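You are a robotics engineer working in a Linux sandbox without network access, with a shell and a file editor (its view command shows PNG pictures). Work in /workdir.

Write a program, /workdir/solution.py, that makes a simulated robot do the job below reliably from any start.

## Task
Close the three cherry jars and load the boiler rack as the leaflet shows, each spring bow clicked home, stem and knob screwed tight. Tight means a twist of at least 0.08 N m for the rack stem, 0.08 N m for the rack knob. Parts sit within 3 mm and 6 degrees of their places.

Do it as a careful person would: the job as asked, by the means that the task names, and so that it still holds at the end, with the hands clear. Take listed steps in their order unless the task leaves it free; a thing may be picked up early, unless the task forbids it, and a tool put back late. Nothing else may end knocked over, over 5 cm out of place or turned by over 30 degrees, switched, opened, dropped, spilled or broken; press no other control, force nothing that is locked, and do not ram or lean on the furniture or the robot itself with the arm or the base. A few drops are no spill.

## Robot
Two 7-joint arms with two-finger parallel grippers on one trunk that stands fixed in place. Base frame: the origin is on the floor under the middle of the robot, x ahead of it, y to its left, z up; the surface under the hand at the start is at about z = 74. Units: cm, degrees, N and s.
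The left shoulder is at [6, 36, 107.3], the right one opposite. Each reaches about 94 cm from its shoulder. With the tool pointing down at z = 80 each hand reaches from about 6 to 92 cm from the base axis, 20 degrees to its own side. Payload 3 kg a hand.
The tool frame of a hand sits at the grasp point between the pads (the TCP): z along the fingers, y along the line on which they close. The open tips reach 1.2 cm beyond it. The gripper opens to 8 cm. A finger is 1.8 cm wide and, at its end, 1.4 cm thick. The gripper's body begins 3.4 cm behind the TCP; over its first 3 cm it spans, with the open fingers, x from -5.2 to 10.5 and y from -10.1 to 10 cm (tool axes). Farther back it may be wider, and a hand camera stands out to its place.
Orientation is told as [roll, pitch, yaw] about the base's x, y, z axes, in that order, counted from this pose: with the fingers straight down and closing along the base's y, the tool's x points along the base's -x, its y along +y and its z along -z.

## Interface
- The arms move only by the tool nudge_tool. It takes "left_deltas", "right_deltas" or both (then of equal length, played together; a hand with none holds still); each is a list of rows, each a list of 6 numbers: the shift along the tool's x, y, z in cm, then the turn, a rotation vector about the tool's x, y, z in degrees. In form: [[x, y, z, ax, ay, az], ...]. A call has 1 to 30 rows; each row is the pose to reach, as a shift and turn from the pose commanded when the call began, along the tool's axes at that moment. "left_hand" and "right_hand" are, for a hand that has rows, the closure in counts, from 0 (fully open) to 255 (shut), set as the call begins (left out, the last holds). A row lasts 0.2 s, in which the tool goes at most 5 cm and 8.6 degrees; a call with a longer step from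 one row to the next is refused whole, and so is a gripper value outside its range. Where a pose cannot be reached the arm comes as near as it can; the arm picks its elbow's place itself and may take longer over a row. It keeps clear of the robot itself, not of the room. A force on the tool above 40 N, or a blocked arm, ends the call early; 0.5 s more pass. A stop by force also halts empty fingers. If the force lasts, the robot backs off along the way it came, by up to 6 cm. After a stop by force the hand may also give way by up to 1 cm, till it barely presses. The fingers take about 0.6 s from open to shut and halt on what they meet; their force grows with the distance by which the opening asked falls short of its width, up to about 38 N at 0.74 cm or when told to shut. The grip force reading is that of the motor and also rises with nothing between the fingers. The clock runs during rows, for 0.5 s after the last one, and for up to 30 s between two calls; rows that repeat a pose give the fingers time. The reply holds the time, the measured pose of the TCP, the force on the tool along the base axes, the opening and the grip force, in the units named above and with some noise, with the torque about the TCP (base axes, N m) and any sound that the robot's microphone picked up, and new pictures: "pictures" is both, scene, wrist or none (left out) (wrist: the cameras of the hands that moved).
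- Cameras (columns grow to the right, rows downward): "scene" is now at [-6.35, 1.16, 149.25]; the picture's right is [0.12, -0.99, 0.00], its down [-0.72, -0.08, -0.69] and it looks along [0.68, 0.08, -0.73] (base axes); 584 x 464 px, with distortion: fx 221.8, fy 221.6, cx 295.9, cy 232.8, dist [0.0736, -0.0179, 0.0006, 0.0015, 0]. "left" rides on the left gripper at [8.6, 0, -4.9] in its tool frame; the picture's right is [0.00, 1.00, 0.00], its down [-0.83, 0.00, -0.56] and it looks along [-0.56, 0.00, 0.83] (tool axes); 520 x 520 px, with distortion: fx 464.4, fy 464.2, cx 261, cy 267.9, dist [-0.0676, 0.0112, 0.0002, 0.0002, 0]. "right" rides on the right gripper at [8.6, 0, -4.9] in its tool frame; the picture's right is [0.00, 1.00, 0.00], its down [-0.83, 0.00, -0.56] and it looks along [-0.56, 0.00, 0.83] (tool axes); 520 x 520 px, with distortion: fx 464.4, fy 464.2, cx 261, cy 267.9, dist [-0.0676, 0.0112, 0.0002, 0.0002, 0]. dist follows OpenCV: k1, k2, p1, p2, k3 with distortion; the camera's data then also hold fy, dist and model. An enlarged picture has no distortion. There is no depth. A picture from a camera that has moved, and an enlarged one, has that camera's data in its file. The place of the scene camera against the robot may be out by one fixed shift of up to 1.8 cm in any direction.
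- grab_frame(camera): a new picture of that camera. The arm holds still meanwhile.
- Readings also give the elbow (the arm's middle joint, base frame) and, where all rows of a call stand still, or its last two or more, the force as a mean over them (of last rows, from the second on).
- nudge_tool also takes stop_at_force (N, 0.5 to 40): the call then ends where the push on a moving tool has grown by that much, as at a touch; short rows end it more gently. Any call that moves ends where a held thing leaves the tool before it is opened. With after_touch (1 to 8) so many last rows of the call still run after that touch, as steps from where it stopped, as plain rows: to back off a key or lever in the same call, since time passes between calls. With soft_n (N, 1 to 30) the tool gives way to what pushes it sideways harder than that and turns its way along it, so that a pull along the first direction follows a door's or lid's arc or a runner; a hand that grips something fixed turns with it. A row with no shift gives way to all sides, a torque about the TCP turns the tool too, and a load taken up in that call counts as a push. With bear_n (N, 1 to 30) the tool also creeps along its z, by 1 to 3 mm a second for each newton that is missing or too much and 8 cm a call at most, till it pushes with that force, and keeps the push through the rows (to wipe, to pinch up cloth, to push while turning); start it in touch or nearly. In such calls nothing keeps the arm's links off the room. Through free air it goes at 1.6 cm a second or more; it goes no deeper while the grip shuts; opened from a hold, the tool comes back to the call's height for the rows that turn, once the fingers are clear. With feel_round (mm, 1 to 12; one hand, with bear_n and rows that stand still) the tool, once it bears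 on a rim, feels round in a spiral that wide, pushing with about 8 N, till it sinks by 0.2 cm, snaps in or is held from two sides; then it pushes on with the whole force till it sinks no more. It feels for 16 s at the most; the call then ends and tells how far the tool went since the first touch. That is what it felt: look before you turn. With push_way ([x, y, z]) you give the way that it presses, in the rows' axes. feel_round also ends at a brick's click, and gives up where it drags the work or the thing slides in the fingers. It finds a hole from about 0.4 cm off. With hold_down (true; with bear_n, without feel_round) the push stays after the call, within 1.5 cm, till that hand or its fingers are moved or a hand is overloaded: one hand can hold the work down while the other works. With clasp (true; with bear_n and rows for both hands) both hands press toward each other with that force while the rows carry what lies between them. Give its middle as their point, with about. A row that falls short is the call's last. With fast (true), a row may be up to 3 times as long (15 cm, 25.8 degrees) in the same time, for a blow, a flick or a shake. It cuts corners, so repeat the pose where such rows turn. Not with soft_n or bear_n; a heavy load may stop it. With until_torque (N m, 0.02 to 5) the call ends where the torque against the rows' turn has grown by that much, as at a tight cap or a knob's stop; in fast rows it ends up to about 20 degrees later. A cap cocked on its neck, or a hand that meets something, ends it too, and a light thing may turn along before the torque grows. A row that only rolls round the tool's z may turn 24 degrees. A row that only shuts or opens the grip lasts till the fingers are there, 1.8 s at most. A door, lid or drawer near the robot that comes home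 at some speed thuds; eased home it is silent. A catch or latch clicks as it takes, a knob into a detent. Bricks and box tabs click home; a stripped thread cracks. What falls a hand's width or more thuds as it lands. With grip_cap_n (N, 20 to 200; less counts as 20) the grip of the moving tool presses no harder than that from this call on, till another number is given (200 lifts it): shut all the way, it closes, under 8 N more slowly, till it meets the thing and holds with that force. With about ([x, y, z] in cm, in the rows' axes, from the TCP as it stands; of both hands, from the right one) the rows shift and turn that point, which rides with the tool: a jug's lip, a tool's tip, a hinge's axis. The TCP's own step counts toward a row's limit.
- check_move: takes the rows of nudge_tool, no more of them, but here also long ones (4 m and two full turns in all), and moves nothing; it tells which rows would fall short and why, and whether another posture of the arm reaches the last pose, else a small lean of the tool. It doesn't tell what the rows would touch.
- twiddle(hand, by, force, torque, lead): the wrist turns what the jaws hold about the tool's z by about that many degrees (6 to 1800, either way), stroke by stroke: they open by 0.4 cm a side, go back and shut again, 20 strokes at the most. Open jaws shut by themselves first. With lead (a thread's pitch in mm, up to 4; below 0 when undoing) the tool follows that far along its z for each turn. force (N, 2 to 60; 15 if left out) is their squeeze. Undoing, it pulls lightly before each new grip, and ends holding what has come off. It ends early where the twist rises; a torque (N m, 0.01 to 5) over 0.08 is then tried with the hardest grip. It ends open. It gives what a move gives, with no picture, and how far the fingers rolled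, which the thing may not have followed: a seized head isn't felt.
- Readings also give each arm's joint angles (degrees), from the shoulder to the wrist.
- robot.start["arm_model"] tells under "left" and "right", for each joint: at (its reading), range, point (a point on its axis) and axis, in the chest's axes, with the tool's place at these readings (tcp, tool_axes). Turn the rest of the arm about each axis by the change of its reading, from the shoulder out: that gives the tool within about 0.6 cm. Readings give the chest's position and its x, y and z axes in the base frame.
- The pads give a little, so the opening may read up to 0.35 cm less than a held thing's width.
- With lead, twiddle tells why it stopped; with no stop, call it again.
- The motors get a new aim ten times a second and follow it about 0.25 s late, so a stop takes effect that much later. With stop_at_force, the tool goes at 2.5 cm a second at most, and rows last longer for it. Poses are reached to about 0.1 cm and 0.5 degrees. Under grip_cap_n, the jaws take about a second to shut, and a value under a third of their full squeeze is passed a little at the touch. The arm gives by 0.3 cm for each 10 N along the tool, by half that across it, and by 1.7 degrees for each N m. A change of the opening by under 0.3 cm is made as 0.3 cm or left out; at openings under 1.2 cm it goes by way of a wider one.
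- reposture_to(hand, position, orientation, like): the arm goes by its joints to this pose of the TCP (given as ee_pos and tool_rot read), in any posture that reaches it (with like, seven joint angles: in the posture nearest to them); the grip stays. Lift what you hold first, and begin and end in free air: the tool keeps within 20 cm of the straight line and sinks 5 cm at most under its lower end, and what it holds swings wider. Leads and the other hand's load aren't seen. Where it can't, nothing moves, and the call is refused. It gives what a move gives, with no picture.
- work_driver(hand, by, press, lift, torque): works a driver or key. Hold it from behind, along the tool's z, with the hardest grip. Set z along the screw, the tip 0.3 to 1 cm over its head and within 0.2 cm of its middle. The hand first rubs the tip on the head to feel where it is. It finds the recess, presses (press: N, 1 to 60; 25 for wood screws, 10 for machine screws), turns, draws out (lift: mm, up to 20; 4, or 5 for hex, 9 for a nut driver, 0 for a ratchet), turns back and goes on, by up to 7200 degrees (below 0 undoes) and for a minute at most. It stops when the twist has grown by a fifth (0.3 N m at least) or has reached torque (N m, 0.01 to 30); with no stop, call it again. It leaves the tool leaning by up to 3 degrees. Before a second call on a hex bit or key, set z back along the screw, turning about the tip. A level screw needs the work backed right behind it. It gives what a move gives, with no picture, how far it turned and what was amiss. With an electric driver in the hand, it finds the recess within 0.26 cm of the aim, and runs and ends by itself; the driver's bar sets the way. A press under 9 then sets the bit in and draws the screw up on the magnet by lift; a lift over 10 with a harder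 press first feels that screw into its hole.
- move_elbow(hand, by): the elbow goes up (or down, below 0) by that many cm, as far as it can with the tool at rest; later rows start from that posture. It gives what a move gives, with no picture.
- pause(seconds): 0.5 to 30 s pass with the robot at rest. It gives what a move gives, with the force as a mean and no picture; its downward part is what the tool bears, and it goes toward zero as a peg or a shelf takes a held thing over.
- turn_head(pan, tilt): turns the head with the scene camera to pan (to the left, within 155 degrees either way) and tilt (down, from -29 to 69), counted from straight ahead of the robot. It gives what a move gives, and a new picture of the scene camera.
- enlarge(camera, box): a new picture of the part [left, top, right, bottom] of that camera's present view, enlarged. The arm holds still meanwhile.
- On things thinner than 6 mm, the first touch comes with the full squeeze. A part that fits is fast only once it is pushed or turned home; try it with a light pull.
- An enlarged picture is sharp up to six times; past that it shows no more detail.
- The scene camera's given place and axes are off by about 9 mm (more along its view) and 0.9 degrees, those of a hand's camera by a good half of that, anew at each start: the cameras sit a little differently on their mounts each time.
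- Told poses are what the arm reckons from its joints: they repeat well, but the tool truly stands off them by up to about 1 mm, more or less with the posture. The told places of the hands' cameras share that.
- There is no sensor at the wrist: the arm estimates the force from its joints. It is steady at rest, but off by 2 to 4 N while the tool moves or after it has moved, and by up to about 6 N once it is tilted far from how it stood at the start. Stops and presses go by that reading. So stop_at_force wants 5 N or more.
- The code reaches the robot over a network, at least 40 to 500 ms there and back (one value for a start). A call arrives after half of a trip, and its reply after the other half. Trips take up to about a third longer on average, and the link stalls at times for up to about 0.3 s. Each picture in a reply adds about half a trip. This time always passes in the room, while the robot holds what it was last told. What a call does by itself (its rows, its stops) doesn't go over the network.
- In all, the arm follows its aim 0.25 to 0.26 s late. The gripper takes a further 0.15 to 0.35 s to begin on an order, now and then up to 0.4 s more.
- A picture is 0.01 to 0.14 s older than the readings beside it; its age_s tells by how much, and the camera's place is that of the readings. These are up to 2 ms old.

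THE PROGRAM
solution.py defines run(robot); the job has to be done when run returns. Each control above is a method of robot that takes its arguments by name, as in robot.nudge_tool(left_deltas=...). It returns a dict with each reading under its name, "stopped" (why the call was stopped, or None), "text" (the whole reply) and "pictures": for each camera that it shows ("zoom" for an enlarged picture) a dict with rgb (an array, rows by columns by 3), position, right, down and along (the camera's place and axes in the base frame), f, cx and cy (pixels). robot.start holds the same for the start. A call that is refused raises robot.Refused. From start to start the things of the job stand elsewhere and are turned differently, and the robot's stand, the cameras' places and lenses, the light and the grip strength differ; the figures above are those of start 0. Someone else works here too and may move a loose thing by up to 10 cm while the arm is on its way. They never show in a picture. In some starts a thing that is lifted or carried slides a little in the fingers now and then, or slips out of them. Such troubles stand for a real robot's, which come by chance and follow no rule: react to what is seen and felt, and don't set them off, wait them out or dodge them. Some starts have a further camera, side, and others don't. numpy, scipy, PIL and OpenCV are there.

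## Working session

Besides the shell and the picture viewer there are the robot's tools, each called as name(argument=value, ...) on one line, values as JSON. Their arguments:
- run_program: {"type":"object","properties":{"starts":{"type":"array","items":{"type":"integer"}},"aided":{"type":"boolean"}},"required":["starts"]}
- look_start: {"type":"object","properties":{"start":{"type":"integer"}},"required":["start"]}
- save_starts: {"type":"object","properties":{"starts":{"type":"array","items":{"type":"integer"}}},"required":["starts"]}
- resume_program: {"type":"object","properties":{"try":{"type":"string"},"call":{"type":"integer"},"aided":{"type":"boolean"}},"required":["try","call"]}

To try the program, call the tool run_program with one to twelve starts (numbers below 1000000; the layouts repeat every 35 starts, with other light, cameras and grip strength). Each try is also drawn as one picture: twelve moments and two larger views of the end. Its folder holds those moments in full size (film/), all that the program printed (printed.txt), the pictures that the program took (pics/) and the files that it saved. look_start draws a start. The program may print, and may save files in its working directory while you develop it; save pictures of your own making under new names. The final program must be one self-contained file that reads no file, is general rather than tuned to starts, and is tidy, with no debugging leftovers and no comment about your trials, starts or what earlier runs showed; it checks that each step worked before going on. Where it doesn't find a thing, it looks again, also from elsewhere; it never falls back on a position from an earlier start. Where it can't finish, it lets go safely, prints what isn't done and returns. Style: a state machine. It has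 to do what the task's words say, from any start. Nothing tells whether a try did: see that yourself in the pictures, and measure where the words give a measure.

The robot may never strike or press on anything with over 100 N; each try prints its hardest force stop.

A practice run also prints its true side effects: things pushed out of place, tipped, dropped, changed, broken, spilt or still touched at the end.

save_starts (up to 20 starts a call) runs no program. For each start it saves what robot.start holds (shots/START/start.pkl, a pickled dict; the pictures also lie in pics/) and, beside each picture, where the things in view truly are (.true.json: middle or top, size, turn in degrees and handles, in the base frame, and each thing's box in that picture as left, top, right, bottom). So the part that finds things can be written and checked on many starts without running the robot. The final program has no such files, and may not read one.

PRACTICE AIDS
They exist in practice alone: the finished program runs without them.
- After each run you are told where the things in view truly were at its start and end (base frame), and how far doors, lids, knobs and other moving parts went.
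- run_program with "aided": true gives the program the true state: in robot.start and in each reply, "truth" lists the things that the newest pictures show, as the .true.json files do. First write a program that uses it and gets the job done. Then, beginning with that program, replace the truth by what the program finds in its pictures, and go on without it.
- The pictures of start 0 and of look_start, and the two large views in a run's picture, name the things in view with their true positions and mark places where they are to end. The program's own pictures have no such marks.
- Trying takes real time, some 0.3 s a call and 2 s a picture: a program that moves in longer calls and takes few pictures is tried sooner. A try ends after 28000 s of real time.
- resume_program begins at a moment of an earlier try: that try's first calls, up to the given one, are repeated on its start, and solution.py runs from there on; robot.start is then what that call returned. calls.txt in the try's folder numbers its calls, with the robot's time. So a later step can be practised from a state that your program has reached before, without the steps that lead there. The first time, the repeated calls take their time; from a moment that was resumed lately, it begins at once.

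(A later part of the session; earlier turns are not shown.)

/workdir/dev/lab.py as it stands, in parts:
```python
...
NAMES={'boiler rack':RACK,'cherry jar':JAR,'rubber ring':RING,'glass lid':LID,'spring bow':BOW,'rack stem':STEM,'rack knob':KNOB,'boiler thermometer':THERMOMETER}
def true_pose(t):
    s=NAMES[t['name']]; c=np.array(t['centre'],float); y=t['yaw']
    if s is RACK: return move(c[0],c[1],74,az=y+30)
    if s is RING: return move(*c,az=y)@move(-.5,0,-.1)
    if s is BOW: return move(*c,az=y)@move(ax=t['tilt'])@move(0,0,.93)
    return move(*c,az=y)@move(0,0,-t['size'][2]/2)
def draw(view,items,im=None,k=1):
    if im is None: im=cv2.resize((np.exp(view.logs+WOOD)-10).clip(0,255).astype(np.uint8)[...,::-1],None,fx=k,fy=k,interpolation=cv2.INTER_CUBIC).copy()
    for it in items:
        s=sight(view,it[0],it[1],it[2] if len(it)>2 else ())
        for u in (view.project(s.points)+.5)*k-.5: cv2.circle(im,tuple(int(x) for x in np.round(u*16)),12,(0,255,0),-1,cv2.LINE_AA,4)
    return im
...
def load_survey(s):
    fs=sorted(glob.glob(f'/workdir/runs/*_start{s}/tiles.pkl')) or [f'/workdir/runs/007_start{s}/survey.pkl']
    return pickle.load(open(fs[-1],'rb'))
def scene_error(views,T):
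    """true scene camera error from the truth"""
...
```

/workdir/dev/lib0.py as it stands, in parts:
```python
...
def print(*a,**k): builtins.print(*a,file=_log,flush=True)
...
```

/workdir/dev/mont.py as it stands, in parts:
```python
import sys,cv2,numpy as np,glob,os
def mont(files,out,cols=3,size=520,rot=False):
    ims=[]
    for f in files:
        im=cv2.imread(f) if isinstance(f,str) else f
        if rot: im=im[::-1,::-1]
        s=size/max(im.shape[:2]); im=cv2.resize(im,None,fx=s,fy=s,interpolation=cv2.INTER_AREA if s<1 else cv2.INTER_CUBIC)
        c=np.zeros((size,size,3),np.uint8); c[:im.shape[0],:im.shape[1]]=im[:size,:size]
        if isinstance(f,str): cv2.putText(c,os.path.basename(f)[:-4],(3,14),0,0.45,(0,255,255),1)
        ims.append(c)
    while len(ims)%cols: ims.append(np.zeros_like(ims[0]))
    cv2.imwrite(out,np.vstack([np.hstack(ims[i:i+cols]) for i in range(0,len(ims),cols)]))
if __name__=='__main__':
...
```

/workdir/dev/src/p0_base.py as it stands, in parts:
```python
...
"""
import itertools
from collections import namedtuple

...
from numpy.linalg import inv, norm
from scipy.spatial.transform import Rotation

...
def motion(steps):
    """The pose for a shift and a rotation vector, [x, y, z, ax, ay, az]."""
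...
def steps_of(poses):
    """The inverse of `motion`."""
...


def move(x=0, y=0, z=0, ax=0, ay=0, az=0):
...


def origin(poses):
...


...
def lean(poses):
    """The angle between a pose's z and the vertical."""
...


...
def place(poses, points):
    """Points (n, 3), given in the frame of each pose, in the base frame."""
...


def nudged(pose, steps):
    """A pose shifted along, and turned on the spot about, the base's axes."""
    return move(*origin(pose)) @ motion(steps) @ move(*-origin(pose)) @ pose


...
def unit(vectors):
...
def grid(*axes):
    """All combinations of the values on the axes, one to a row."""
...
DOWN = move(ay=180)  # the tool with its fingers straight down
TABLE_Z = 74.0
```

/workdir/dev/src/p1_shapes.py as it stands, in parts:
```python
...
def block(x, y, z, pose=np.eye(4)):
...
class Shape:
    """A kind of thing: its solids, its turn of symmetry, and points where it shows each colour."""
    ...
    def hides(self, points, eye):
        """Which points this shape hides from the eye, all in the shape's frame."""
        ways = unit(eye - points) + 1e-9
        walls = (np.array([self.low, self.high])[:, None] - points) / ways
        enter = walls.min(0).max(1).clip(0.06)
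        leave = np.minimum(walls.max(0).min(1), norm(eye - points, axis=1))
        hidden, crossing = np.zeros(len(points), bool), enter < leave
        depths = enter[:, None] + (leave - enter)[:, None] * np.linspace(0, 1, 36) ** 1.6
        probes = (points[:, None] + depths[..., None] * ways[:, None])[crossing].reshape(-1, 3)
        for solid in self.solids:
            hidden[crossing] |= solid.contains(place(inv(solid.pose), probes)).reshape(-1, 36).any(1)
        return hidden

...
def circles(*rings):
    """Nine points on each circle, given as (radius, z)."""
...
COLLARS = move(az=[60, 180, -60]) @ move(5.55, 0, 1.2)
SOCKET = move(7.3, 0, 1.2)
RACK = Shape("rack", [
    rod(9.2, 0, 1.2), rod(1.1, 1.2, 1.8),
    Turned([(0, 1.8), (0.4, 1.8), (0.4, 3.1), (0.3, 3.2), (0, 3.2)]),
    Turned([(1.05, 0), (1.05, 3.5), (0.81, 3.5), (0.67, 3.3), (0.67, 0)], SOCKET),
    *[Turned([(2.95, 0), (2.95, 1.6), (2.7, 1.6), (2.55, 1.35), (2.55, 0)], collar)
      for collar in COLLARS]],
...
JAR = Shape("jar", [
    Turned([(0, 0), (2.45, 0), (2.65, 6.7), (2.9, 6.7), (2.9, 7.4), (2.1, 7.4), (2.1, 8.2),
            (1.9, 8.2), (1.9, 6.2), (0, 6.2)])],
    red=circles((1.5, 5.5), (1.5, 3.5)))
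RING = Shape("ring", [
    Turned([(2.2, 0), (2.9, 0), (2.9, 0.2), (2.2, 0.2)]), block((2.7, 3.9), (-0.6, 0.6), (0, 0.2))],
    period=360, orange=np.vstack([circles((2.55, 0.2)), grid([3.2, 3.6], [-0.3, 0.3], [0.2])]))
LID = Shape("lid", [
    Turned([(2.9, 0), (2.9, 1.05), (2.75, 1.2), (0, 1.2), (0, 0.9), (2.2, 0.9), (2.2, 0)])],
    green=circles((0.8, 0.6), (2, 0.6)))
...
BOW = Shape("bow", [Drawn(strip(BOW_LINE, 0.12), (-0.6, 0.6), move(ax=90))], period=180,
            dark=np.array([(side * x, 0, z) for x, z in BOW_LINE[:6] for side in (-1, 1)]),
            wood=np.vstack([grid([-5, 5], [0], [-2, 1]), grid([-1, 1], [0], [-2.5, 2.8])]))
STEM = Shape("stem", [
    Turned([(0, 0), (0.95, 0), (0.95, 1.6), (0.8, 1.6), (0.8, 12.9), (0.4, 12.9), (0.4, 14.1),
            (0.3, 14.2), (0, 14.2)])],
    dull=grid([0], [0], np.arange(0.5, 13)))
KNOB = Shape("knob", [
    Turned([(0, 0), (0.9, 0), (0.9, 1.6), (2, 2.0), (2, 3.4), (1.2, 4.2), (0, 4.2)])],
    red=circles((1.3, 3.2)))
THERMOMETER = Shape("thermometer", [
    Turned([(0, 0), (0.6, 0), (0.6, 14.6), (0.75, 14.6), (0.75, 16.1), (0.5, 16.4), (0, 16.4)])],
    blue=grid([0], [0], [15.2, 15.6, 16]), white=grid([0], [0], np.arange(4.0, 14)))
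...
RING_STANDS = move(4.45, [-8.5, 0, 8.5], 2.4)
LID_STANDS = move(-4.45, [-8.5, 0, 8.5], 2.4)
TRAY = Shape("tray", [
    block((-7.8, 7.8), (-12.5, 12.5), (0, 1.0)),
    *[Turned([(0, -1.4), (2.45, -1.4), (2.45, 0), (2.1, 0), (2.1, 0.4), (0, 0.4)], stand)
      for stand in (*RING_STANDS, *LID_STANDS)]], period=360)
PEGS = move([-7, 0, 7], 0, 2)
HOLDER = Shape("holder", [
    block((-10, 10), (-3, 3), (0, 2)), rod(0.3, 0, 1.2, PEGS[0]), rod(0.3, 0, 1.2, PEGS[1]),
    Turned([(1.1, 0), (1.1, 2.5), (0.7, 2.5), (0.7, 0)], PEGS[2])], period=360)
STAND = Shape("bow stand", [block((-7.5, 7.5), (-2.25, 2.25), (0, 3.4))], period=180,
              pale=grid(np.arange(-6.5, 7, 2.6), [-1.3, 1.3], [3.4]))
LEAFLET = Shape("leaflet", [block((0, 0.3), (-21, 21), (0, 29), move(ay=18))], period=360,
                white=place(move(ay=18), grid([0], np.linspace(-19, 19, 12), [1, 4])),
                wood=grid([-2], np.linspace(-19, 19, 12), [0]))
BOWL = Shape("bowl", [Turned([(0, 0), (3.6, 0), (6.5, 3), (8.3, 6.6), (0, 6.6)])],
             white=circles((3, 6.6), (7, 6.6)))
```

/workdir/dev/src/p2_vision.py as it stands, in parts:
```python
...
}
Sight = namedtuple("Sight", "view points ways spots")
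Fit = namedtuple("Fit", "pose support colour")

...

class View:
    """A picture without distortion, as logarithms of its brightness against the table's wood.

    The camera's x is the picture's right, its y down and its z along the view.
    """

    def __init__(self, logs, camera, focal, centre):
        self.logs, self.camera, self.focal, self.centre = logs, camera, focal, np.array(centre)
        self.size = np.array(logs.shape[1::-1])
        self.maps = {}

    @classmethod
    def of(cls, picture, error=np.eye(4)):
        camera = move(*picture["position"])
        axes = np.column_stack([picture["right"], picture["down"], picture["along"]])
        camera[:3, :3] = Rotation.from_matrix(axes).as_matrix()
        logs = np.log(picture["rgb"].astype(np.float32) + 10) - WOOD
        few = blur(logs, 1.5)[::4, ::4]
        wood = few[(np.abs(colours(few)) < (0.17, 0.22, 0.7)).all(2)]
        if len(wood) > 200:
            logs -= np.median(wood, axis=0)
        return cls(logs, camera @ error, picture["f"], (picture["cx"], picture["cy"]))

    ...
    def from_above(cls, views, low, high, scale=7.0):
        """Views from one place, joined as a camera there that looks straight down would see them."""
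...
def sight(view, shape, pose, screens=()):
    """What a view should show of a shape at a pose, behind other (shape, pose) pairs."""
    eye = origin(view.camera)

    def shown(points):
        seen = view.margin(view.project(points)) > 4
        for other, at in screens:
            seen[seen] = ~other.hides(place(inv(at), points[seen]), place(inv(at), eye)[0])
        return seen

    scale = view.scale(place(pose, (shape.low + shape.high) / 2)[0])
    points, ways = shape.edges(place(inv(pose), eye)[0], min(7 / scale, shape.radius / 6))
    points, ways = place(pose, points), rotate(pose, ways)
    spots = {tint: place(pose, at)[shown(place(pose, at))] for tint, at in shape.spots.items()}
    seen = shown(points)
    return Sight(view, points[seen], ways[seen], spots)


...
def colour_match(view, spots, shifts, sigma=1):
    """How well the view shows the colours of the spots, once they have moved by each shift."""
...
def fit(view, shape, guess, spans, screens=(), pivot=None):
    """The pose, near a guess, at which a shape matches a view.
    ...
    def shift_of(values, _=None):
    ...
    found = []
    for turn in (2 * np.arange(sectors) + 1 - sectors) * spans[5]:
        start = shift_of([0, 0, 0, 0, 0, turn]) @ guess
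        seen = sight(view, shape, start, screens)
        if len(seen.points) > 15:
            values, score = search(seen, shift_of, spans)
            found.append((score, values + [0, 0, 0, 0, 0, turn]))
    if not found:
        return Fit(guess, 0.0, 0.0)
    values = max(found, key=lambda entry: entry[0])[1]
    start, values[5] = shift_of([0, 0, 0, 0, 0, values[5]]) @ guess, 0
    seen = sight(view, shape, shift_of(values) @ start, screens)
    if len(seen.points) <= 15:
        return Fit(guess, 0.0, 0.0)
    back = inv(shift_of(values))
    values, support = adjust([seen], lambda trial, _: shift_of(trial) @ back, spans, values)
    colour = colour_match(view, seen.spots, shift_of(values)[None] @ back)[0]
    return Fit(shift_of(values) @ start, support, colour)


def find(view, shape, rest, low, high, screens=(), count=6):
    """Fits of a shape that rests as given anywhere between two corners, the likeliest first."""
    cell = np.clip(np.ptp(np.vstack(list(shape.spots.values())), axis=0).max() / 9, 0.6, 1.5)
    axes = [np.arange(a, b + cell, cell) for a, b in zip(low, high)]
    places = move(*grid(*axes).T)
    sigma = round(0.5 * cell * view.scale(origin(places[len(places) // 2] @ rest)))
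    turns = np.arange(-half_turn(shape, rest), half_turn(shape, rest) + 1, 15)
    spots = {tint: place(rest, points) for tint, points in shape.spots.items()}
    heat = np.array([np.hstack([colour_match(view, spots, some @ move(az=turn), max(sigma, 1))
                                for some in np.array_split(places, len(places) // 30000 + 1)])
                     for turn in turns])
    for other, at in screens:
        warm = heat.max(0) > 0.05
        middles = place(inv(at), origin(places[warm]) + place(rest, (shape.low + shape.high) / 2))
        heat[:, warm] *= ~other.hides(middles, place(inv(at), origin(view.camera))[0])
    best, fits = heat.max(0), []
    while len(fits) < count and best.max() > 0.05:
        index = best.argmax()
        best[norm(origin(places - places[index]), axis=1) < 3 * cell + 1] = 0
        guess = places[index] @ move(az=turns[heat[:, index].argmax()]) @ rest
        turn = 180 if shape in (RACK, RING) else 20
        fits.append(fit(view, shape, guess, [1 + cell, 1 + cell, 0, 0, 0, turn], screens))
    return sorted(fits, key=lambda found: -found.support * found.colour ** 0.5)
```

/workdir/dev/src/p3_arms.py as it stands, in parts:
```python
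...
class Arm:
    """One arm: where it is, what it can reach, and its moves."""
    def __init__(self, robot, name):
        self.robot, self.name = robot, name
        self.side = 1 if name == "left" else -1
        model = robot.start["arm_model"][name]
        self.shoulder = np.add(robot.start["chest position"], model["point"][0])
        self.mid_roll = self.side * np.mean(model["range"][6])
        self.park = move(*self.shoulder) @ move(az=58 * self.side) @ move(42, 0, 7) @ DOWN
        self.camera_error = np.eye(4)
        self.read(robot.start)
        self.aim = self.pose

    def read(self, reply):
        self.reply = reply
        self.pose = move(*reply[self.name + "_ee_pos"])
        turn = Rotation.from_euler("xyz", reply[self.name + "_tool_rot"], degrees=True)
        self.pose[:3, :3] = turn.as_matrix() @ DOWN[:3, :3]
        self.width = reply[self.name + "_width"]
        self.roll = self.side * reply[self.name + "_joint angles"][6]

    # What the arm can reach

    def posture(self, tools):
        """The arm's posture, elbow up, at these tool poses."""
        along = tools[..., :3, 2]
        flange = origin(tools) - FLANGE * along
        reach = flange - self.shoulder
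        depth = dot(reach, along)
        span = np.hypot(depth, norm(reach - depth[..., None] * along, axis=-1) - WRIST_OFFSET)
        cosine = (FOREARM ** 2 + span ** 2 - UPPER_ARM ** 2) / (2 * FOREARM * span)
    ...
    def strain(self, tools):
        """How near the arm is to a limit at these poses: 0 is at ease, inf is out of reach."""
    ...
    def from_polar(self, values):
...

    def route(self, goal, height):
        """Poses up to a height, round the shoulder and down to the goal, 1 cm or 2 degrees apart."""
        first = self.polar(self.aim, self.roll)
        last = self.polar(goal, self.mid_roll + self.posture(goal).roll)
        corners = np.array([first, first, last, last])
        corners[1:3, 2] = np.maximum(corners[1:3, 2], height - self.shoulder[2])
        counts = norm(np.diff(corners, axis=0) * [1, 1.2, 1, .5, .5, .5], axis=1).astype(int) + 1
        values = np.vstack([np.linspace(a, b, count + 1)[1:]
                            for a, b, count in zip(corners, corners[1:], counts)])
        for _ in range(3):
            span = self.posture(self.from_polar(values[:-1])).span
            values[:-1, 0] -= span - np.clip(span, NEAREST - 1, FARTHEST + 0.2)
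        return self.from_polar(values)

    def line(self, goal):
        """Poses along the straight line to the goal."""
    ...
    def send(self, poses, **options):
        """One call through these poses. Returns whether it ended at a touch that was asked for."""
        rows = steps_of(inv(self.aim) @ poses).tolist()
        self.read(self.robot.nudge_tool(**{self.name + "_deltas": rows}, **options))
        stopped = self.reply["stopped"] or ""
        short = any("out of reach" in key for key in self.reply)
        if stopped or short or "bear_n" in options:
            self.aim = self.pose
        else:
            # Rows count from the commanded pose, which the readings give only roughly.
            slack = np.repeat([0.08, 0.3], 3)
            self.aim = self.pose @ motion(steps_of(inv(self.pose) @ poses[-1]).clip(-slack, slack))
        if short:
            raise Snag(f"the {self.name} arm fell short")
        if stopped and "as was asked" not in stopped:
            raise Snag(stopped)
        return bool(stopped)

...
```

```bash
cd /workdir
python3 - <<'E'
p='dev/src/p1_shapes.py'; s=open(p).read()
s=s.replace('''        hidden, crossing = np.zeros(len(points), bool), enter < leave
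''','''        hidden, crossing = np.zeros(len(points), bool), enter < leave
        if not crossing.any():
            return hidden
''')
s+='''
# The hand in the tool's frame, as low and high corners; a finger counts from its pad.
FINGER_BOXES = np.array([[(-0.9, 0, -1.2), (0.9, 1.4, 1.2)], [(-1.05, 0, -3.4), (1.05, 2.7, -1.2)]])
HAND_BOXES = np.array([
    [(-2.3, -10.1, -10.5), (2.3, 10.1, -3.4)], [(-5.2, -1.8, -8.3), (0, 1.8, -4.2)],
    [(0, -1, -10.5), (7, 1, -5)], [(6.5, -1.6, -7.5), (10.5, 1.6, -3.2)],
    [(-3, -9, -15.5), (3, 9, -10.5)]])
WRIST_RADIUS, WRIST_START = 5.7, -10.5
FINGER = Shape("finger", [block(*corners.T) for corners in FINGER_BOXES])
'''
open(p,'w').write(s)

p='dev/src/p2_vision.py'; s=open(p).read()
s=s.replace('''        self.maps = {}
''','''        self.maps, self.screens = {}, []
''')
s=s.replace("        for other, at in screens:\n            seen[seen]","        for other, at in (*screens, *view.screens):\n            seen[seen]")
s=s.replace('Sight = namedtuple("Sight", "view points ways spots")','Sight = namedtuple("Sight", "view points ways spots share")')
s=s.replace('Fit = namedtuple("Fit", "pose support colour")','Fit = namedtuple("Fit", "pose support colour share")  # share: how much of it is in view')
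s=s.replace("return Sight(view, points[seen], ways[seen], spots)","return Sight(view, points[seen], ways[seen], spots, seen.mean())")
s=s.replace("Fit(guess, 0.0, 0.0)","Fit(guess, 0, 0, 0)").replace("Fit(shift_of(values) @ start, support, colour)","Fit(shift_of(values) @ start, support, colour, seen.share)")
open(p,'w').write(s)

p='dev/src/p3_arms.py'; s=open(p).read()
s=s.replace('''        self.camera_error = np.eye(4)
        self.read(robot.start)
        self.aim = self.pose
''','''        self.read(robot.start)
        self.aim = self.pose
        picture = robot.start["pictures"][name]
        self.mount = inv(self.pose) @ camera_pose(picture)
        self.frame = [0, 0, *picture["rgb"].shape[1::-1]]
        self.camera_error = np.eye(4)
''')
s=s.replace('''    # What the arm can reach
''','''    def look(self):
        picture = self.robot.enlarge(camera=self.name, box=self.frame)["pictures"]["zoom"]
        self.pose = camera_pose(picture) @ inv(self.mount)
        view = View.of(picture, self.camera_error)
        view.screens = self.fingers()
        return view

    def fingers(self):
        return [(FINGER, self.pose @ move(az=turn) @ move(y=self.width / 2)) for turn in (0, 180)]

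    def parked(self):
        return norm(origin(self.pose - self.park)) < 3

    # What the arm can reach
''')
s=s.replace('''            self.aim = self.pose @ motion(steps_of(inv(self.pose) @ poses[-1]).clip(-slack, slack))
''','''            off = 0.7 * steps_of(inv(self.pose) @ poses[-1])
            self.aim = self.pose @ motion(off.clip(-slack, slack))
''')
s=s.replace('''    def route(self, goal, height):
        """Poses up to a height, round the shoulder and down to the goal, 1 cm or 2 degrees apart."""''','''    def route(self, goal, height):
        """Three runs of poses: up to a height, round the shoulder, and down to the goal."""''')
s=s.replace("        return self.from_polar(values)\n","        return np.split(self.from_polar(values), np.cumsum(counts)[:2])\n")
open(p,'w').write(s)

p='dev/src/p2_vision.py'; s=open(p).read()
s=s.replace('''        camera = move(*picture["position"])
        axes = np.column_stack([picture["right"], picture["down"], picture["along"]])
        camera[:3, :3] = Rotation.from_matrix(axes).as_matrix()
        logs =''','''        logs =''')
s=s.replace('''        return cls(logs, camera @ error, picture["f"],''','''        return cls(logs, camera_pose(picture) @ error, picture["f"],''')
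s=s.replace('''class View:''','''def camera_pose(picture):
    pose = move(*picture["position"])
    axes = np.column_stack([picture["right"], picture["down"], picture["along"]])
    pose[:3, :3] = Rotation.from_matrix(axes).as_matrix()
    return pose


class View:''')
open(p,'w').write(s)
p='dev/src/p0_base.py'; s=open(p).read()
s=s.replace("import itertools\n","").replace("from scipy.spatial.transform","from scipy.spatial import cKDTree\nfrom scipy.spatial.transform")
s=s.replace('''def nudged(pose, steps):
    """A pose shifted along, and turned on the spot about, the base's axes."""
    return move(*origin(pose)) @ motion(steps) @ move(*-origin(pose)) @ pose
''','''def apart(a, b):
    """The level distance between two poses."""
    return norm(origin(a - b)[..., :2], axis=-1)
''')
open(p,'w').write(s)
E
cat > dev/src/p4_world.py <<'E'


# ------------------------------------------------------------------------------------------------
# What stands where, and the room that it leaves for the hands
# ------------------------------------------------------------------------------------------------

Sought = namedtuple("Sought", "count support colour rests")
ON_TABLE = move(z=TABLE_Z)
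# What to look for and in which order, how clear a find has to be, and how each thing rests.
SOUGHT = {
    LEAFLET: Sought(1, 0.25, 0.4, [ON_TABLE]),
    BOWL: Sought(1, 0.45, 0.5, [ON_TABLE]),
    RACK: Sought(1, 0.42, 0.7, [ON_TABLE]),
    THERMOMETER: Sought(1, 0.45, 0.15, [ON_TABLE @ PEGS[1]]),
    KNOB: Sought(1, 0.62, 0.4, [ON_TABLE @ PEGS[1]]),
    HOLDER: Sought(1, 0.3, 0, []),
    STEM: Sought(1, 0.35, 0, []),
    JAR: Sought(3, 0.42, 0.2, [ON_TABLE]),
    RING: Sought(3, 0.5, 0.55, [ON_TABLE @ RING_STANDS[1]]),
    TRAY: Sought(1, 0.3, 0, []),
    LID: Sought(3, 0.45, 0.45, [ON_TABLE @ LID_STANDS[1]]),
    STAND: Sought(1, 0.5, 0.45, [ON_TABLE]),
    BOW: Sought(3, 0.48, 0.3, [ON_TABLE @ move(z=0.6, ax=90)]),
}


class Thing:
    """A shape at a pose that is known to within `doubt`; it moves along with its carrier."""

    def __init__(self, shape, pose, doubt):
        self.shape, self.doubt, self.home, self.done = shape, doubt, pose, False
        self.carrier, self.local = None, pose

    @property
    def pose(self):
        return self.carrier.pose @ self.local if self.carrier else self.local

    @pose.setter
    def pose(self, pose):
        self.local = inv(self.carrier.pose) @ pose if self.carrier else pose

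    def attach(self, carrier):
        pose, self.carrier = self.pose, carrier
        self.pose = pose

    def middle(self):
        return place(self.pose, (self.shape.low + self.shape.high) / 2)[0]

    def points(self):
        return place(self.pose, self.shape.skin)


def box_gaps(points, low, high):
    return norm(np.maximum(np.maximum(low - points, points - high), 0), axis=-1)


def crowding(gaps):
    """The cost of coming this close to something."""
    return np.where(gaps < 0.15, np.inf, (1.2 / np.maximum(gaps, 0.15) - 0.48).clip(0))


class World:
    def __init__(self):
        self.things = []

    def all(self, shape):
        return [thing for thing in self.things if thing.shape is shape]

    def missing(self, shape):
        return SOUGHT[shape].count - len(self.all(shape))

    def screens(self, behind=None):
        return [(thing.shape, thing.pose) for thing in self.things
                if thing is not behind and thing.shape is not LID]

    def held_by(self, arm):
        return next((thing for thing in self.things if thing.carrier is arm), None)

    # Finding things

    def hints(self, shape):
        """Where a shape may be, going by the things that belong with it."""
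        loose = {kind: [thing.pose for thing in self.all(kind) if not thing.carrier]
                 for kind in SOUGHT}
        if shape is HOLDER:
            ways = [(knob, origin(other - knob)) for knob in loose[KNOB]
                    for other in loose[THERMOMETER] if apart(knob, other) < 9]
            return [move(*origin(knob), az=np.degrees(np.arctan2(way[1], way[0]))) @ inv(PEGS[1])
                    for knob, way in ways]
        if shape is TRAY and len(loose[RING]) == 3:
            return [min(loose[RING], key=lambda ring: apart(ring, np.mean(loose[RING], axis=0)))
                    @ inv(RING_STANDS[1])]
        fixture, places = {STEM: (HOLDER, PEGS[:1]), KNOB: (HOLDER, PEGS[1:2]),
                           THERMOMETER: (HOLDER, PEGS[2:]), RING: (TRAY, RING_STANDS),
                           LID: (TRAY, LID_STANDS), BOW: (STAND, SADDLES)}.get(shape, (RACK, []))
        return [pose @ local for pose in loose[fixture] for local in places]

    def overlaps(self, shape, pose):
        """Whether a shape would take up the room of a thing that is known already."""
        others = [thing.points() for thing in self.things if thing.shape not in (TRAY, HOLDER)]
        if not others or shape in (TRAY, HOLDER):
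            return False
        gaps = cKDTree(np.vstack(others)).query(place(pose, shape.skin), distance_upper_bound=1)[0]
        return np.mean(gaps < 0.6) > 0.2

    def discover(self, view, low, high, doubt):
        """Add the missing things that a view shows between two corners."""
        for shape, sought in SOUGHT.items():
            if not self.missing(shape):
                continue
            fits = [fit(view, shape, hint, [1.2, 1.2, 0, 0, 0, 12], self.screens())._replace(colour=1)
                    for hint in self.hints(shape)]
            for rest in sought.rests:
                fits += find(view, shape, rest, low, high, self.screens(), self.missing(shape) + 3)
            for found in sorted(fits, key=lambda found: -found.support * found.colour ** 0.5):
                if (self.missing(shape) and found.support > sought.support and found.share > 0.4
                        and found.colour >= sought.colour and not self.overlaps(shape, found.pose)):
                    self.things.append(Thing(shape, found.pose, doubt))

    def measure(self, view, thing, spans, pivot=None):
        """Move a thing to where a view shows it, and say whether it does."""
        found = fit(view, thing.shape, thing.pose, spans, self.screens(thing), pivot)
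        if found.support < 0.75 * SOUGHT[thing.shape].support:
            return False
        thing.pose = found.pose
        return True

    def refresh(self, view):
        """Measure the things in doubt that are well in view."""
        for thing in self.things:
            if thing.doubt > 0.2 and sight(view, thing.shape, thing.pose).share > 0.5:
                if self.measure(view, thing, [thing.doubt + 0.5] * 2 + [0, 0, 0, 8]):
                    thing.doubt, thing.home = 0.1, thing.pose

    # Keeping clear of them

    def gaps(self, arm, tools, opening, part=None, at=None):
        """How near the arm comes to anything at each tool pose.

        The hand works on `part`, at the pose `at`; what lies right below that is not in the way.
        """
        others = [thing for thing in self.things if thing is not part and thing.carrier is not arm]
        points = np.vstack([thing.points() for thing in others] + [[0, 0, -99]])
        doubts = np.hstack([np.full(len(thing.shape.skin), thing.doubt) for thing in others] + [0])
        if part:
            beside = norm(points[:, :2] - origin(at)[:2], axis=1) > min(part.shape.radius, 2.9) + 0.15
            beside |= points[:, 2] > place(at, part.shape.skin)[:, 2].max()
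            points, doubts = points[beside], doubts[beside]
        load = None if part else self.held_by(arm)
        fingers = FINGER_BOXES + [0, opening / 2, 0]
        corners = np.vstack([grid(*box.T) for box in HAND_BOXES])
        posture, gaps = arm.posture(tools), []
        for tool, wrist, forearm in zip(tools, posture.wrist, posture.forearm):
            lowest = place(tool, corners)[:, 2].min()
            floor = min(lowest, tool[2, 3] - 2, *(place(tool @ load.local, load.shape.skin)[:, 2]
                                                  if load else ()))
            near = (points[:, 2] + doubts > floor - 3) & (apart_from(points, tool) < 30)
            local = place(inv(tool), points[near])
            mirrored = np.column_stack([local[:, 0], np.abs(local[:, 1]), local[:, 2]])
            each = [box_gaps(mirrored, *box) for box in (*fingers, *HAND_BOXES)]
            each.append(np.hypot((norm(local[:, :2], axis=1) - WRIST_RADIUS).clip(0),
                                 (local[:, 2] - WRIST_START).clip(0)))
            each += [norm(points[near] - wrist + back * forearm, axis=1) - 8 for back in (0, 12)]
            if load:
                each.append(box_gaps(place(inv(load.local), local), load.shape.low, load.shape.high))
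            gaps.append(min((np.min(each, axis=0) - doubts[near]).min(initial=9), lowest - TABLE_Z))
        return np.array(gaps)

    def effort(self, arm, tools, opening, part=None, at=None):
        """The cost of holding the tool at each pose: inf where it is out of reach or of room."""
        flat = tools.reshape(-1, 4, 4)
        costs = np.maximum(arm.strain(flat), arm.strain(move(z=5) @ flat))
        costs[(lean(flat) > 50) | (flat[:, 2, 2] > 0)] = np.inf
        fine = np.isfinite(costs)
        costs[fine] += crowding(self.gaps(arm, flat[fine], opening, part, at))
        return costs.reshape(tools.shape[:-2])

    def hidden(self, points, eyes, behind=None):
        """The share of the points that is hidden from each eye."""
        starts, ends = np.tile(points, (len(eyes), 1)), np.repeat(eyes, len(points), axis=0)
        hidden = np.zeros(len(starts), bool)
        for shape, pose in self.screens(behind):
            hidden |= shape.hides(place(inv(pose), starts), place(inv(pose), ends))
        return hidden.reshape(len(eyes), -1).mean(1)


def apart_from(points, pose):
    return norm(points[:, :2] - origin(pose)[:2], axis=1)
E
python3 - <<'E'
p='/workdir/dev/src/p1_shapes.py'; s=open(p).read()
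s=s.replace('STAND = Shape("bow stand"','SADDLES = move([-4.8, 0, 4.8], 0, 3.46, az=90)\nSTAND = Shape("bow stand"')
open(p,'w').write(s)
E
cat > /tmp/t2.py <<'E'
exec(open('/workdir/dev/lab.py').read())
for s in map(int,sys.argv[1:]):
    o=load_survey(s); views=[View.of(p) for p in o['tiles']]
    t=time.time(); V=View.from_above(views,(20,-75),(150,85)); W=World(); W.discover(V,(24,-65),(112,72),4)
    rack=true_pose(o['truth'][0]); d=origin(rack-W.all(RACK)[0].pose)
    errs=[]
    for th in W.things:
        T=[true_pose(u) for u in o['truth'] if NAMES.get(u['name']) is th.shape]
        if T: errs.append(min(norm(origin(p-th.pose)-d) for p in T))
    print(s,'%.1fs'%(time.time()-t),'missing',[sh.name for sh in SOUGHT if W.missing(sh)],'shift',d,'errs',np.round(errs,1))
    cv2.imwrite(f'/tmp/s{s}.png',np.ascontiguousarray(np.rot90(draw(V,[(th.shape,th.pose,W.screens(th)) for th in W.things])))[150:850])
E
python3 /tmp/t2.py 0 4 9 12 15 18; python3 -c "
import cv2,numpy as np
cv2.imwrite('/tmp/a.png',np.hstack([cv2.imread(f'/tmp/s{s}.png')[50:600,100:1000] for s in (15,12)]))"
```

```text
0 14.2s missing [] shift [ 2.32 -1.54  0.  ] errs [0.  1.2 0.7 0.6 0.5 0.7 0.6 0.6 0.8 0.4 0.9 0.6 0.7 1.3 1.2 0.7]
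4 12.9s missing [] shift [2.66 1.13 0.  ] errs [0.  1.2 0.6 0.4 0.7 0.8 1.4 1.1 1.  0.8 0.8 0.9 1.  0.8 0.5 0.3]
9 10.7s missing ['bowl'] shift [0.71 1.34 0.  ] errs [0.  2.  1.2 1.  0.9 0.6 1.2 0.5 0.8 0.7 0.8 0.6 0.6 0.7 0.5 0.6]
12 10.8s missing ['bowl', 'jar'] shift [-0.8  -1.67  0.  ] errs [0.  0.3 0.2 0.2 0.3 0.4 0.3 0.3 0.1 0.3 0.3 0.1 0.3 0.3 0.1]
15 11.2s missing ['bowl'] shift [ 4.51 -1.17  0.  ] errs [0.  1.2 0.7 0.5 1.5 1.  0.7 1.2 1.  0.8 0.9 0.7 1.2 1.5 0.9 1.3]
18 10.6s missing ['bowl'] shift [ 2.72 -0.19  0.  ] errs [0.  0.5 0.4 0.4 0.2 0.8 0.4 0.2 0.4 0.3 0.5 0.5 0.4 1.1 0.3 1.1]
```

View /tmp/a.png

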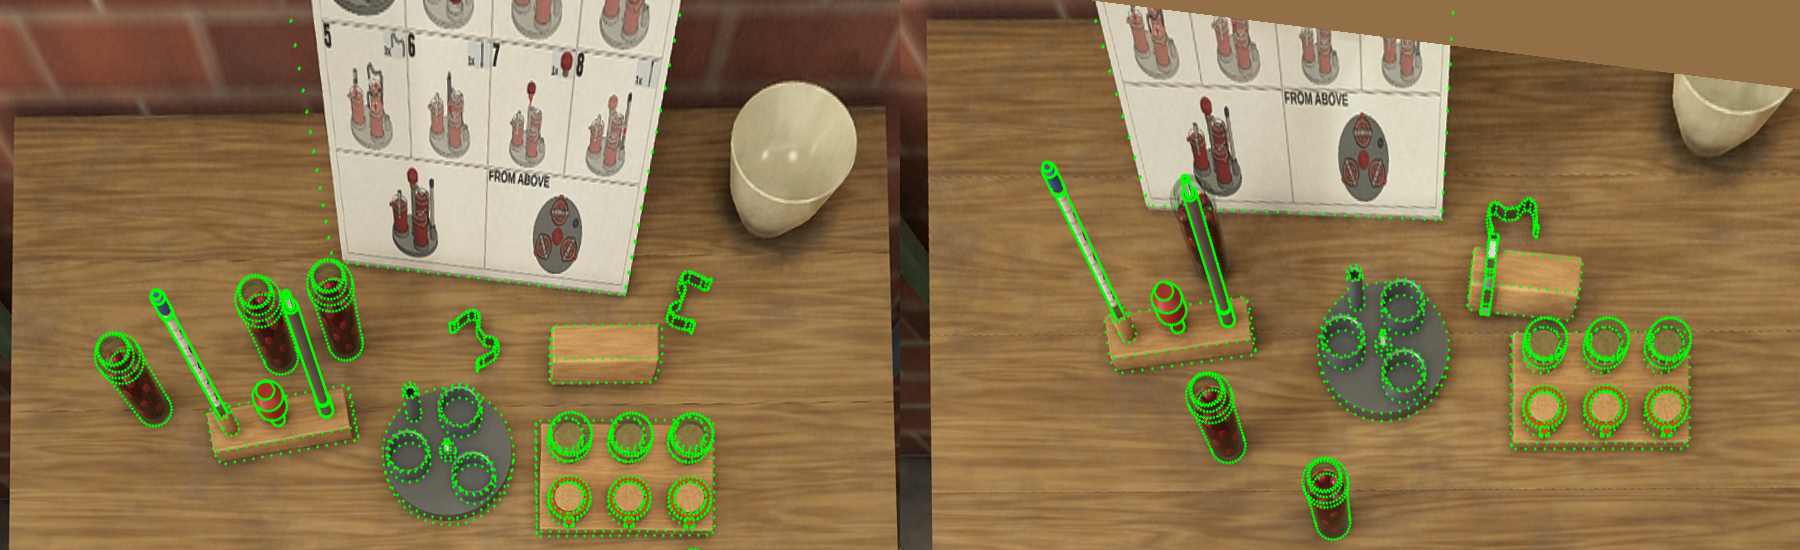

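```bash
cd /workdir; python3 - <<'E'
p='dev/src/p2_vision.py'; s=open(p).read()
a=s.index('    for other, at in screens:\n        warm'); b=s.index('    best, fits = heat.max(0)')
s=s[:a]+'''    body = place(rest, shape.skin)
    for other, at in screens:  # leave out the places behind and beneath other things
        warm = heat.max(0) > 0.05
        middles = origin(places[warm]) + body.mean(0)
        taller = place(at, other.skin)
        taller = cKDTree(taller[taller[:, 2] > body[:, 2].max(), :2])
        free = taller.query(middles[:, :2])[0] > np.ptp(body, axis=0)[:2].min() / 2
        heat[:, warm] *= free & ~other.hides(place(inv(at), middles), place(inv(at), eye))
'''+s[b:]
s=s.replace('''    places = move(*grid(*axes).T)
''','''    places, eye = move(*grid(*axes).T), origin(view.camera)
''')
open(p,'w').write(s)
E
cat > dev/src/p5_plan.py <<'E'


# ------------------------------------------------------------------------------------------------
# How each part is held, and where it goes
# ------------------------------------------------------------------------------------------------

class Grip:
    """A family of grasps: tool poses in a part's frame, by spin and by tilt about the jaws' line.

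    `at` is the point between the pads, its z toward the hand; the tips go `depth` past it.
    A tilt below 0 leans the hand toward its camera.
    """

    def __init__(self, at, depth, spins, tilts, widths, opening, release):
        self.widths, self.opening, self.release = widths, opening, release
        tilts = np.array(tilts, float)
        past = (depth - 0.9 * np.abs(np.sin(np.radians(tilts)))) / np.cos(np.radians(tilts))
        self.poses = (at @ move(az=np.array(spins)[:, None]) @ DOWN @ move(ay=tilts)
                      @ move(z=past - 1.2))
        self.costs = np.abs(tilts) / 15 + 0.5 * (tilts != 0)


ANY_SPIN = np.arange(0, 360, 15)
ROD_TILTS = [0, -30, 30, -45, 45]  # a rod slips into the pads' groove from lesser tilts
GRIPS = {
    JAR: Grip(move(z=5.7), 1.2, ANY_SPIN, [0, -12, 12, -24, 24], (5.0, 5.9), 7.8, 7.0),
    RING: Grip(move(3.95, 0, 0.1), 0.7, [0, 180], [0, -10, 10, -20, 20], (0.7, 1.3), 3.0, 2.2),
    LID: Grip(move(z=0.7), 0.5, ANY_SPIN, [0, -10, 10, -20, 20], (5.4, 5.9), 7.4, 7.0),
    BOW: Grip(move(z=0.1), 0.9, [90, -90], [0, -8, -16, -24], (6.4, 7.0), 8.0, 7.8),
    STEM: Grip(move(z=11.7), 1.2, ANY_SPIN, ROD_TILTS, (1.2, 1.7), 4.0, 3.0),
    KNOB: Grip(move(z=3.0), 1.2, ANY_SPIN, [0, -15, 15], (3.5, 4.1), 6.0, 5.5),
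    THERMOMETER: Grip(move(z=15.0), 1.2, ANY_SPIN, ROD_TILTS, (1.0, 1.6), 4.0, 3.0),
}
# A bow that lies on its side is taken across its feet and given to the other hand. Where that
# can't be done, it is first laid down elsewhere, held across its feet or by its flat.
ACROSS_FEET = move(z=-2.2, ax=-90)
TO_HAND_OVER = Grip(ACROSS_FEET, 0.38, [-90], [0, -12], (6.4, 7.0), 8.0, 8.0)
TO_LAY_DOWN = [Grip(ACROSS_FEET, 0.38, [-90, 90], [0, -15, 15, 30, 45], (6.4, 7.0), 8.0, 8.0),
               Grip(move(ax=-90), 0.38, [0, 180], [0, -15, 15, 30, 45], (-1, 1.2), 2.6, 2.0)]

# In the leaflet's order: what each part goes on and where, how far above that place it first
# meets it, and the push (N) that puts it home.
Step = namedtuple("Step", "base places entry push")
STEPS = {
    JAR: Step(RACK, COLLARS, 1.6, 8),
    RING: Step(JAR, [move(z=7.4)], 0.8, 0),
    LID: Step(JAR, [move(z=7.6)], 0.6, 7),
    BOW: Step(JAR, [move(z=8.9, az=90)], 3.0, 26),
    STEM: Step(RACK, [move(z=1.8)], 1.4, 6),
    KNOB: Step(STEM, [move(z=12.9)], 1.3, 6),
    THERMOMETER: Step(RACK, [SOCKET], 3.5, 7),
}
Plan = namedtuple("Plan", "cost part arm grip grasp seat then", defaults=[None])


class Seat:
    """A place for a part: on a base, or (with no base) a spare spot on the table."""

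    def __init__(self, base, local):
        self.base, self.local = base, local

    @property
    def pose(self):
        return self.base.pose @ self.local if self.base else self.local


class Planner:
    def __init__(self, world, arms):
        self.world, self.arms, self.table = world, arms, None

    def other(self, arm):
        return self.arms[1 - self.arms.index(arm)]

    def open_seats(self, shape):
        step, done = STEPS[shape], [part for part in self.world.all(shape) if part.done]
        seats = [Seat(base, local) for base in self.world.all(step.base) for local in step.places]
        return [seat for seat in seats if all(apart(seat.pose, part.pose) > 2 for part in done)]

    def viewpoint(self, arms, target, distance, tilt=15, roll=None):
        """The arm and the tool pose from which best to look at a point."""
        turns, best = grid(ANY_SPIN, [-20, -10, 0, 15, 30]), (np.inf, None, None)
        for arm in arms:
            tools = move(az=turns[:, 0]) @ DOWN @ move(ay=turns[:, 1])
            tools = move(*(target - place(tools @ arm.mount, [0, 0, distance])[:, 0]).T) @ tools
            wanted = arm.roll - arm.mid_roll if roll is None else roll
            costs = (np.abs(turns[:, 1] - tilt) / 15 + arm.parked() + arm.strain(tools)
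                     + np.abs(arm.posture(tools).roll - wanted) / (150 if roll is None else 25))
            for index in np.argsort(costs):
                if costs[index] >= best[0]:
                    break
                tool = tools[index:index + 1]
                cost = (costs[index] + crowding(self.world.gaps(arm, tool, 8) - 1.5)[0]
                        + 3 * self.world.hidden(target + [[0, 0, 3]], origin(tool @ arm.mount))[0])
                best = min(best, (cost, arm, tool[0]), key=lambda entry: entry[0])
        return best[1:]

    def path(self, arm, goal):
        """The lowest way to a goal that keeps clear of everything."""
        for height in np.append(np.arange(max(arm.aim[2, 3], goal[2, 3]), 112, 3), 112):
            up, across, down = arm.route(goal, height)
            if self.world.gaps(arm, across[::-2], arm.width).min() > 2:
                break
        return np.concatenate([up, across, down])

    def put_costs(self, arm, part, grip, tools, seat):
        costs = self.world.effort(arm, tools, grip.release, part, seat.pose)
        if seat.base and part.shape in (JAR, STEM, THERMOMETER):
            fine = np.isfinite(costs)
            mouth = place(seat.pose, circles((0.6, STEPS[part.shape].entry + 0.6)))
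            costs[fine] += 4 * self.world.hidden(mouth, origin(tools[fine] @ arm.mount), part)
        return costs

    def best_puts(self, arm, part, grip, seats):
        """For each grasp, the least cost of putting the part on one of the seats, and that seat."""
        costs = np.array([self.put_costs(arm, part, grip, seat.pose @ grip.poses, seat)
                          for seat in seats])
        if part.shape.period < 360 and grip is GRIPS[part.shape]:
            costs[:] = costs.min(1, keepdims=True)
        return costs.min(0), np.array(seats)[costs.argmin(0)]

    def best_pick(self, arm, part, grip, put_costs):
        """The grasp with the least cost for picking and putting, as (cost, index)."""
        costs = put_costs + grip.costs + self.world.effort(arm, part.pose @ grip.poses,
                                                           grip.opening, part, part.pose)
        if part.shape is RING:
            costs[1] += 3  # held the other way round, a ring is out of the camera's sight
        index = np.unravel_index(costs.argmin(), costs.shape)
        return costs[index], index

    def direct(self, parts, seats):
        """Plans that take a part to a seat, with a hand-over for a bow that lies on its side."""
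        grip = GRIPS[parts[0].shape]
        for arm in self.arms:
            costs, best_seats = self.best_puts(arm, parts[0], grip, seats)
            for part in parts:
                if part.shape is BOW and lean(part.pose) > 45:
                    tilt, giver = (costs[0] + grip.costs).argmin(), self.other(arm)
                    taking = Plan(costs[0, tilt] + grip.costs[tilt], part, arm, grip,
                                  grip.poses[0, tilt], best_seats[0, tilt])
                    cost, index = self.best_pick(giver, part, TO_HAND_OVER, taking.cost)
                    yield Plan(cost, part, giver, TO_HAND_OVER, TO_HAND_OVER.poses[index], None, taking)
                else:
                    cost, index = self.best_pick(arm, part, grip, costs)
                    yield Plan(cost + 0.7 * arm.parked(), part, arm, grip, grip.poses[index],
                               best_seats[index])

    def spare_spots(self, part):
        """Bare places on the table before the robot, the roomiest first."""
        spots = move(*grid(np.arange(38, 62, 4), np.arange(-30, 31, 4)).T, TABLE_Z)
        bare = colour_match(self.table, {"wood": circles((1, 0), (3, 0), (6, 0))}, spots) > 0.7
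        points = np.vstack([thing.points()[:, :2] for thing in self.world.things if thing is not part])
        room = cKDTree(points).query(origin(spots)[:, :2])[0]
        merit = np.minimum(room, 13) - 0.15 * np.abs(spots[:, 1, 3]) - 20 * ~bare
        return spots[np.argsort(-merit)]

    def detours(self, parts):
        """Plans that lay a part down where it is easier to take."""
        for part in parts:
            lying = part.shape is BOW and lean(part.pose) > 45
            if part.shape not in (JAR, LID) and not lying:
                continue
            rests = move(z=0.6, az=0) @ move(az=[-90, -45, 0, -135]) @ move(ax=90) if lying else [np.eye(4)]
            seats = [Seat(None, spot @ rest) for spot in self.spare_spots(part)[:2] for rest in rests]
            for arm in self.arms:
                for grip in TO_LAY_DOWN if lying else [GRIPS[part.shape]]:
                    costs, best_seats = self.best_puts(arm, part, grip, seats)
                    cost, index = self.best_pick(arm, part, grip, costs + DETOUR_COST)
                    yield Plan(cost, part, arm, grip, grip.poses[index], best_seats[index])

    def plan(self, parts, seats):
        plans = list(self.direct(parts, seats))
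        if min(plan.cost for plan in plans) > DETOUR_COST:
            plans += self.detours(parts)
        return min(plans, key=lambda plan: plan.cost)

    def put_pose(self, plan):
        """The pose for a held part on its seat, at the spin that suits the arm best."""
        part, seat = plan.part, plan.seat
        spins = np.arange(0, 360, part.shape.period or 7.5) if lean(seat.pose) < 45 else [0]
        poses = seat.pose @ move(az=spins)
        costs = self.put_costs(plan.arm, part, plan.grip, poses @ inv(part.local), seat)
        return move(az=spins[costs.argmin()]), costs.min()

    def meeting(self, plan):
        """The pose, in free air between the arms, at which a bow changes hands."""
        between = -unit((plan.grasp + plan.then.grasp)[:3, 2])
        level = np.eye(4)
        level[:3, :3] = [[1, 0, 0], np.cross(between, [1, 0, 0]), between]
        poses = move(*grid([40, 44, 48, 52], [-6, 0, 6], [97, 102, 107]).T,
                     az=90 + 90 * plan.arm.side) @ level
        costs = sum(self.world.effort(each.arm, poses @ each.grasp, 8) for each in (plan, plan.then))
        costs += (poses[:, 2, 3] - 97) / 10 + (apart(poses, self.world.all(RACK)[0].pose) < 13)
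        return poses[costs.argmin()]


DETOUR_COST = 7
E
cat > /tmp/t3.py <<'E'
exec(open('/workdir/dev/lab.py').read())
def truth_of(s):
    T=[]
    for f in sorted(glob.glob(f'shots/{s}/pics/*.true.json')):
        for t in json.load(open(f))['things']:
            if t['name'] in NAMES and not any(t['name']==u['name'] and t['centre']==u['centre'] for u in T): T.append(t)
    return T
class R: start=pickle.load(open('shots/0/start.pkl','rb'))
for s in map(int,sys.argv[1:]):
    o=load_survey(s); views=[View.of(p) for p in o['tiles']]; x,_=scene_error(views,o['truth'])
    V=View.from_above([View.of(p,motion(x)) for p in o['tiles']],(20,-75),(150,85)); W=World(); W.discover(V,(24,-65),(112,72),.1)
    arms=[Arm(R,n) for n in ('left','right')]; P=Planner(W,arms); P.table=V; print('== start',s,[sh.name for sh in SOUGHT if W.missing(sh)])
    for sh in STEPS:
        out=[]
        for k in range(7):
            parts=[p for p in W.all(sh) if not p.done]; seats=P.open_seats(sh)
            if not parts or not seats: break
            t=time.time(); pl=P.plan(parts,seats); tilt=lean(pl.part.pose@pl.grasp)
            out.append('%s%s c%.1f t%d %.1fs'%(pl.arm.name[0],'>' if pl.then else '' if pl.seat.base else ' DETOUR%d'%(TO_LAY_DOWN+[pl.grip]).index(pl.grip),pl.cost,round(tilt),time.time()-t))
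            if pl.then: m=P.meeting(pl); out[-1]+=' m%s'%origin(m); pl=pl.then
            pl.part.pose=pl.seat.pose; pl.part.done=bool(pl.seat.base)
        print('  ',sh.name,' | '.join(out))
E
python3 /tmp/t3.py 0 4 9 15 18
```

```text
== start 0 []
   jar r c0.0 t0 2.5s | l c0.3 t0 1.6s | l c1.7 t12 0.7s
   ring l c1.9 t0 0.3s | l c1.9 t0 0.2s | l c2.0 t0 0.1s
   lid l c0.3 t0 3.8s | r c0.5 t0 2.3s | r c0.7 t0 1.4s
   bow r> c0.0 t0 0.2s m[40. -6. 97.] | r> c0.6 t0 0.2s m[40. -6. 97.] | r> c0.6 t0 0.1s m[40. -6. 97.]
   stem l c0.1 t0 1.3s
   knob l c1.7 t15 0.7s
   thermometer l c0.2 t0 0.8s
== start 4 []
   jar l c0.0 t0 3.3s | l c0.0 t0 2.4s | r c0.2 t0 1.5s
   ring l c1.9 t0 0.3s | l c2.7 t0 0.2s | r c3.7 t10 0.1s
   lid r c0.8 t0 3.7s | r c1.0 t0 2.2s | r c1.1 t0 1.0s
   bow r> c0.0 t0 0.3s m[40. -6. 97.] | r> c0.6 t0 0.2s m[40. -6. 97.] | r> c1.2 t0 0.1s m[40. -6. 97.]
   stem l c0.1 t0 1.0s
   knob r c1.7 t15 1.0s
   thermometer l c0.2 t0 0.7s
== start 9 []
   jar l c0.0 t0 2.6s | l c0.0 t0 2.0s | l c0.5 t0 0.7s
   ring l c1.9 t0 0.3s | r c2.2 t0 0.3s | r c2.5 t0 0.1s
   lid l c0.0 t0 3.2s | r c0.3 t0 1.8s | r c0.3 t0 0.9s
   bow l> c0.0 t0 0.2s m[40. -6. 97.] | l> c0.2 t0 0.1s m[40. -6. 97.] | r DETOUR1 c8.7 t15 1.7s | l> c1.0 t0 0.0s m[40. -6. 97.]
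   stem l c0.5 t0 0.7s
   knob l c1.7 t15 0.2s
   thermometer l c2.5 t30 0.3s
== start 15 []
   jar l c0.0 t0 4.1s | l c0.0 t0 3.1s | l c0.4 t0 1.6s
   ring l c1.9 t0 0.7s | l c1.9 t0 0.5s | r c3.2 t10 0.1s
   lid l c0.3 t0 6.0s | r c0.3 t0 4.2s | r c0.4 t0 1.8s
   bow l> c0.8 t0 0.3s m[40. -6. 97.] | r> c1.3 t0 0.2s m[40. -6. 97.] | l DETOUR0 c8.1 t0 2.7s | r> c0.7 t0 0.1s m[40. -6. 97.]
   stem l c0.1 t0 1.2s
   knob l c1.7 t15 0.5s
   thermometer l c0.2 t0 0.6s
== start 18 []
   jar l c0.0 t0 4.2s | r c0.0 t0 4.0s | l c0.0 t0 2.0s
   ring r c2.2 t0 0.3s | r c2.3 t0 0.2s | r c2.5 t0 0.1s
   lid r c0.3 t0 4.2s | r c0.3 t0 2.8s | r c0.3 t0 1.5s
   bow r> c0.0 t0 0.3s m[40. -6. 97.] | l> c0.2 t0 0.2s m[40. -6. 97.] | r DETOUR1 c9.5 t15 2.1s | r DETOUR0 c7.0 t0 2.4s | r> c0.0 t0 0.1s m[40. -6. 97.]
   stem l c0.1 t0 1.6s
   knob l c1.7 t15 0.8s
   thermometer l c0.2 t0 0.5s
```

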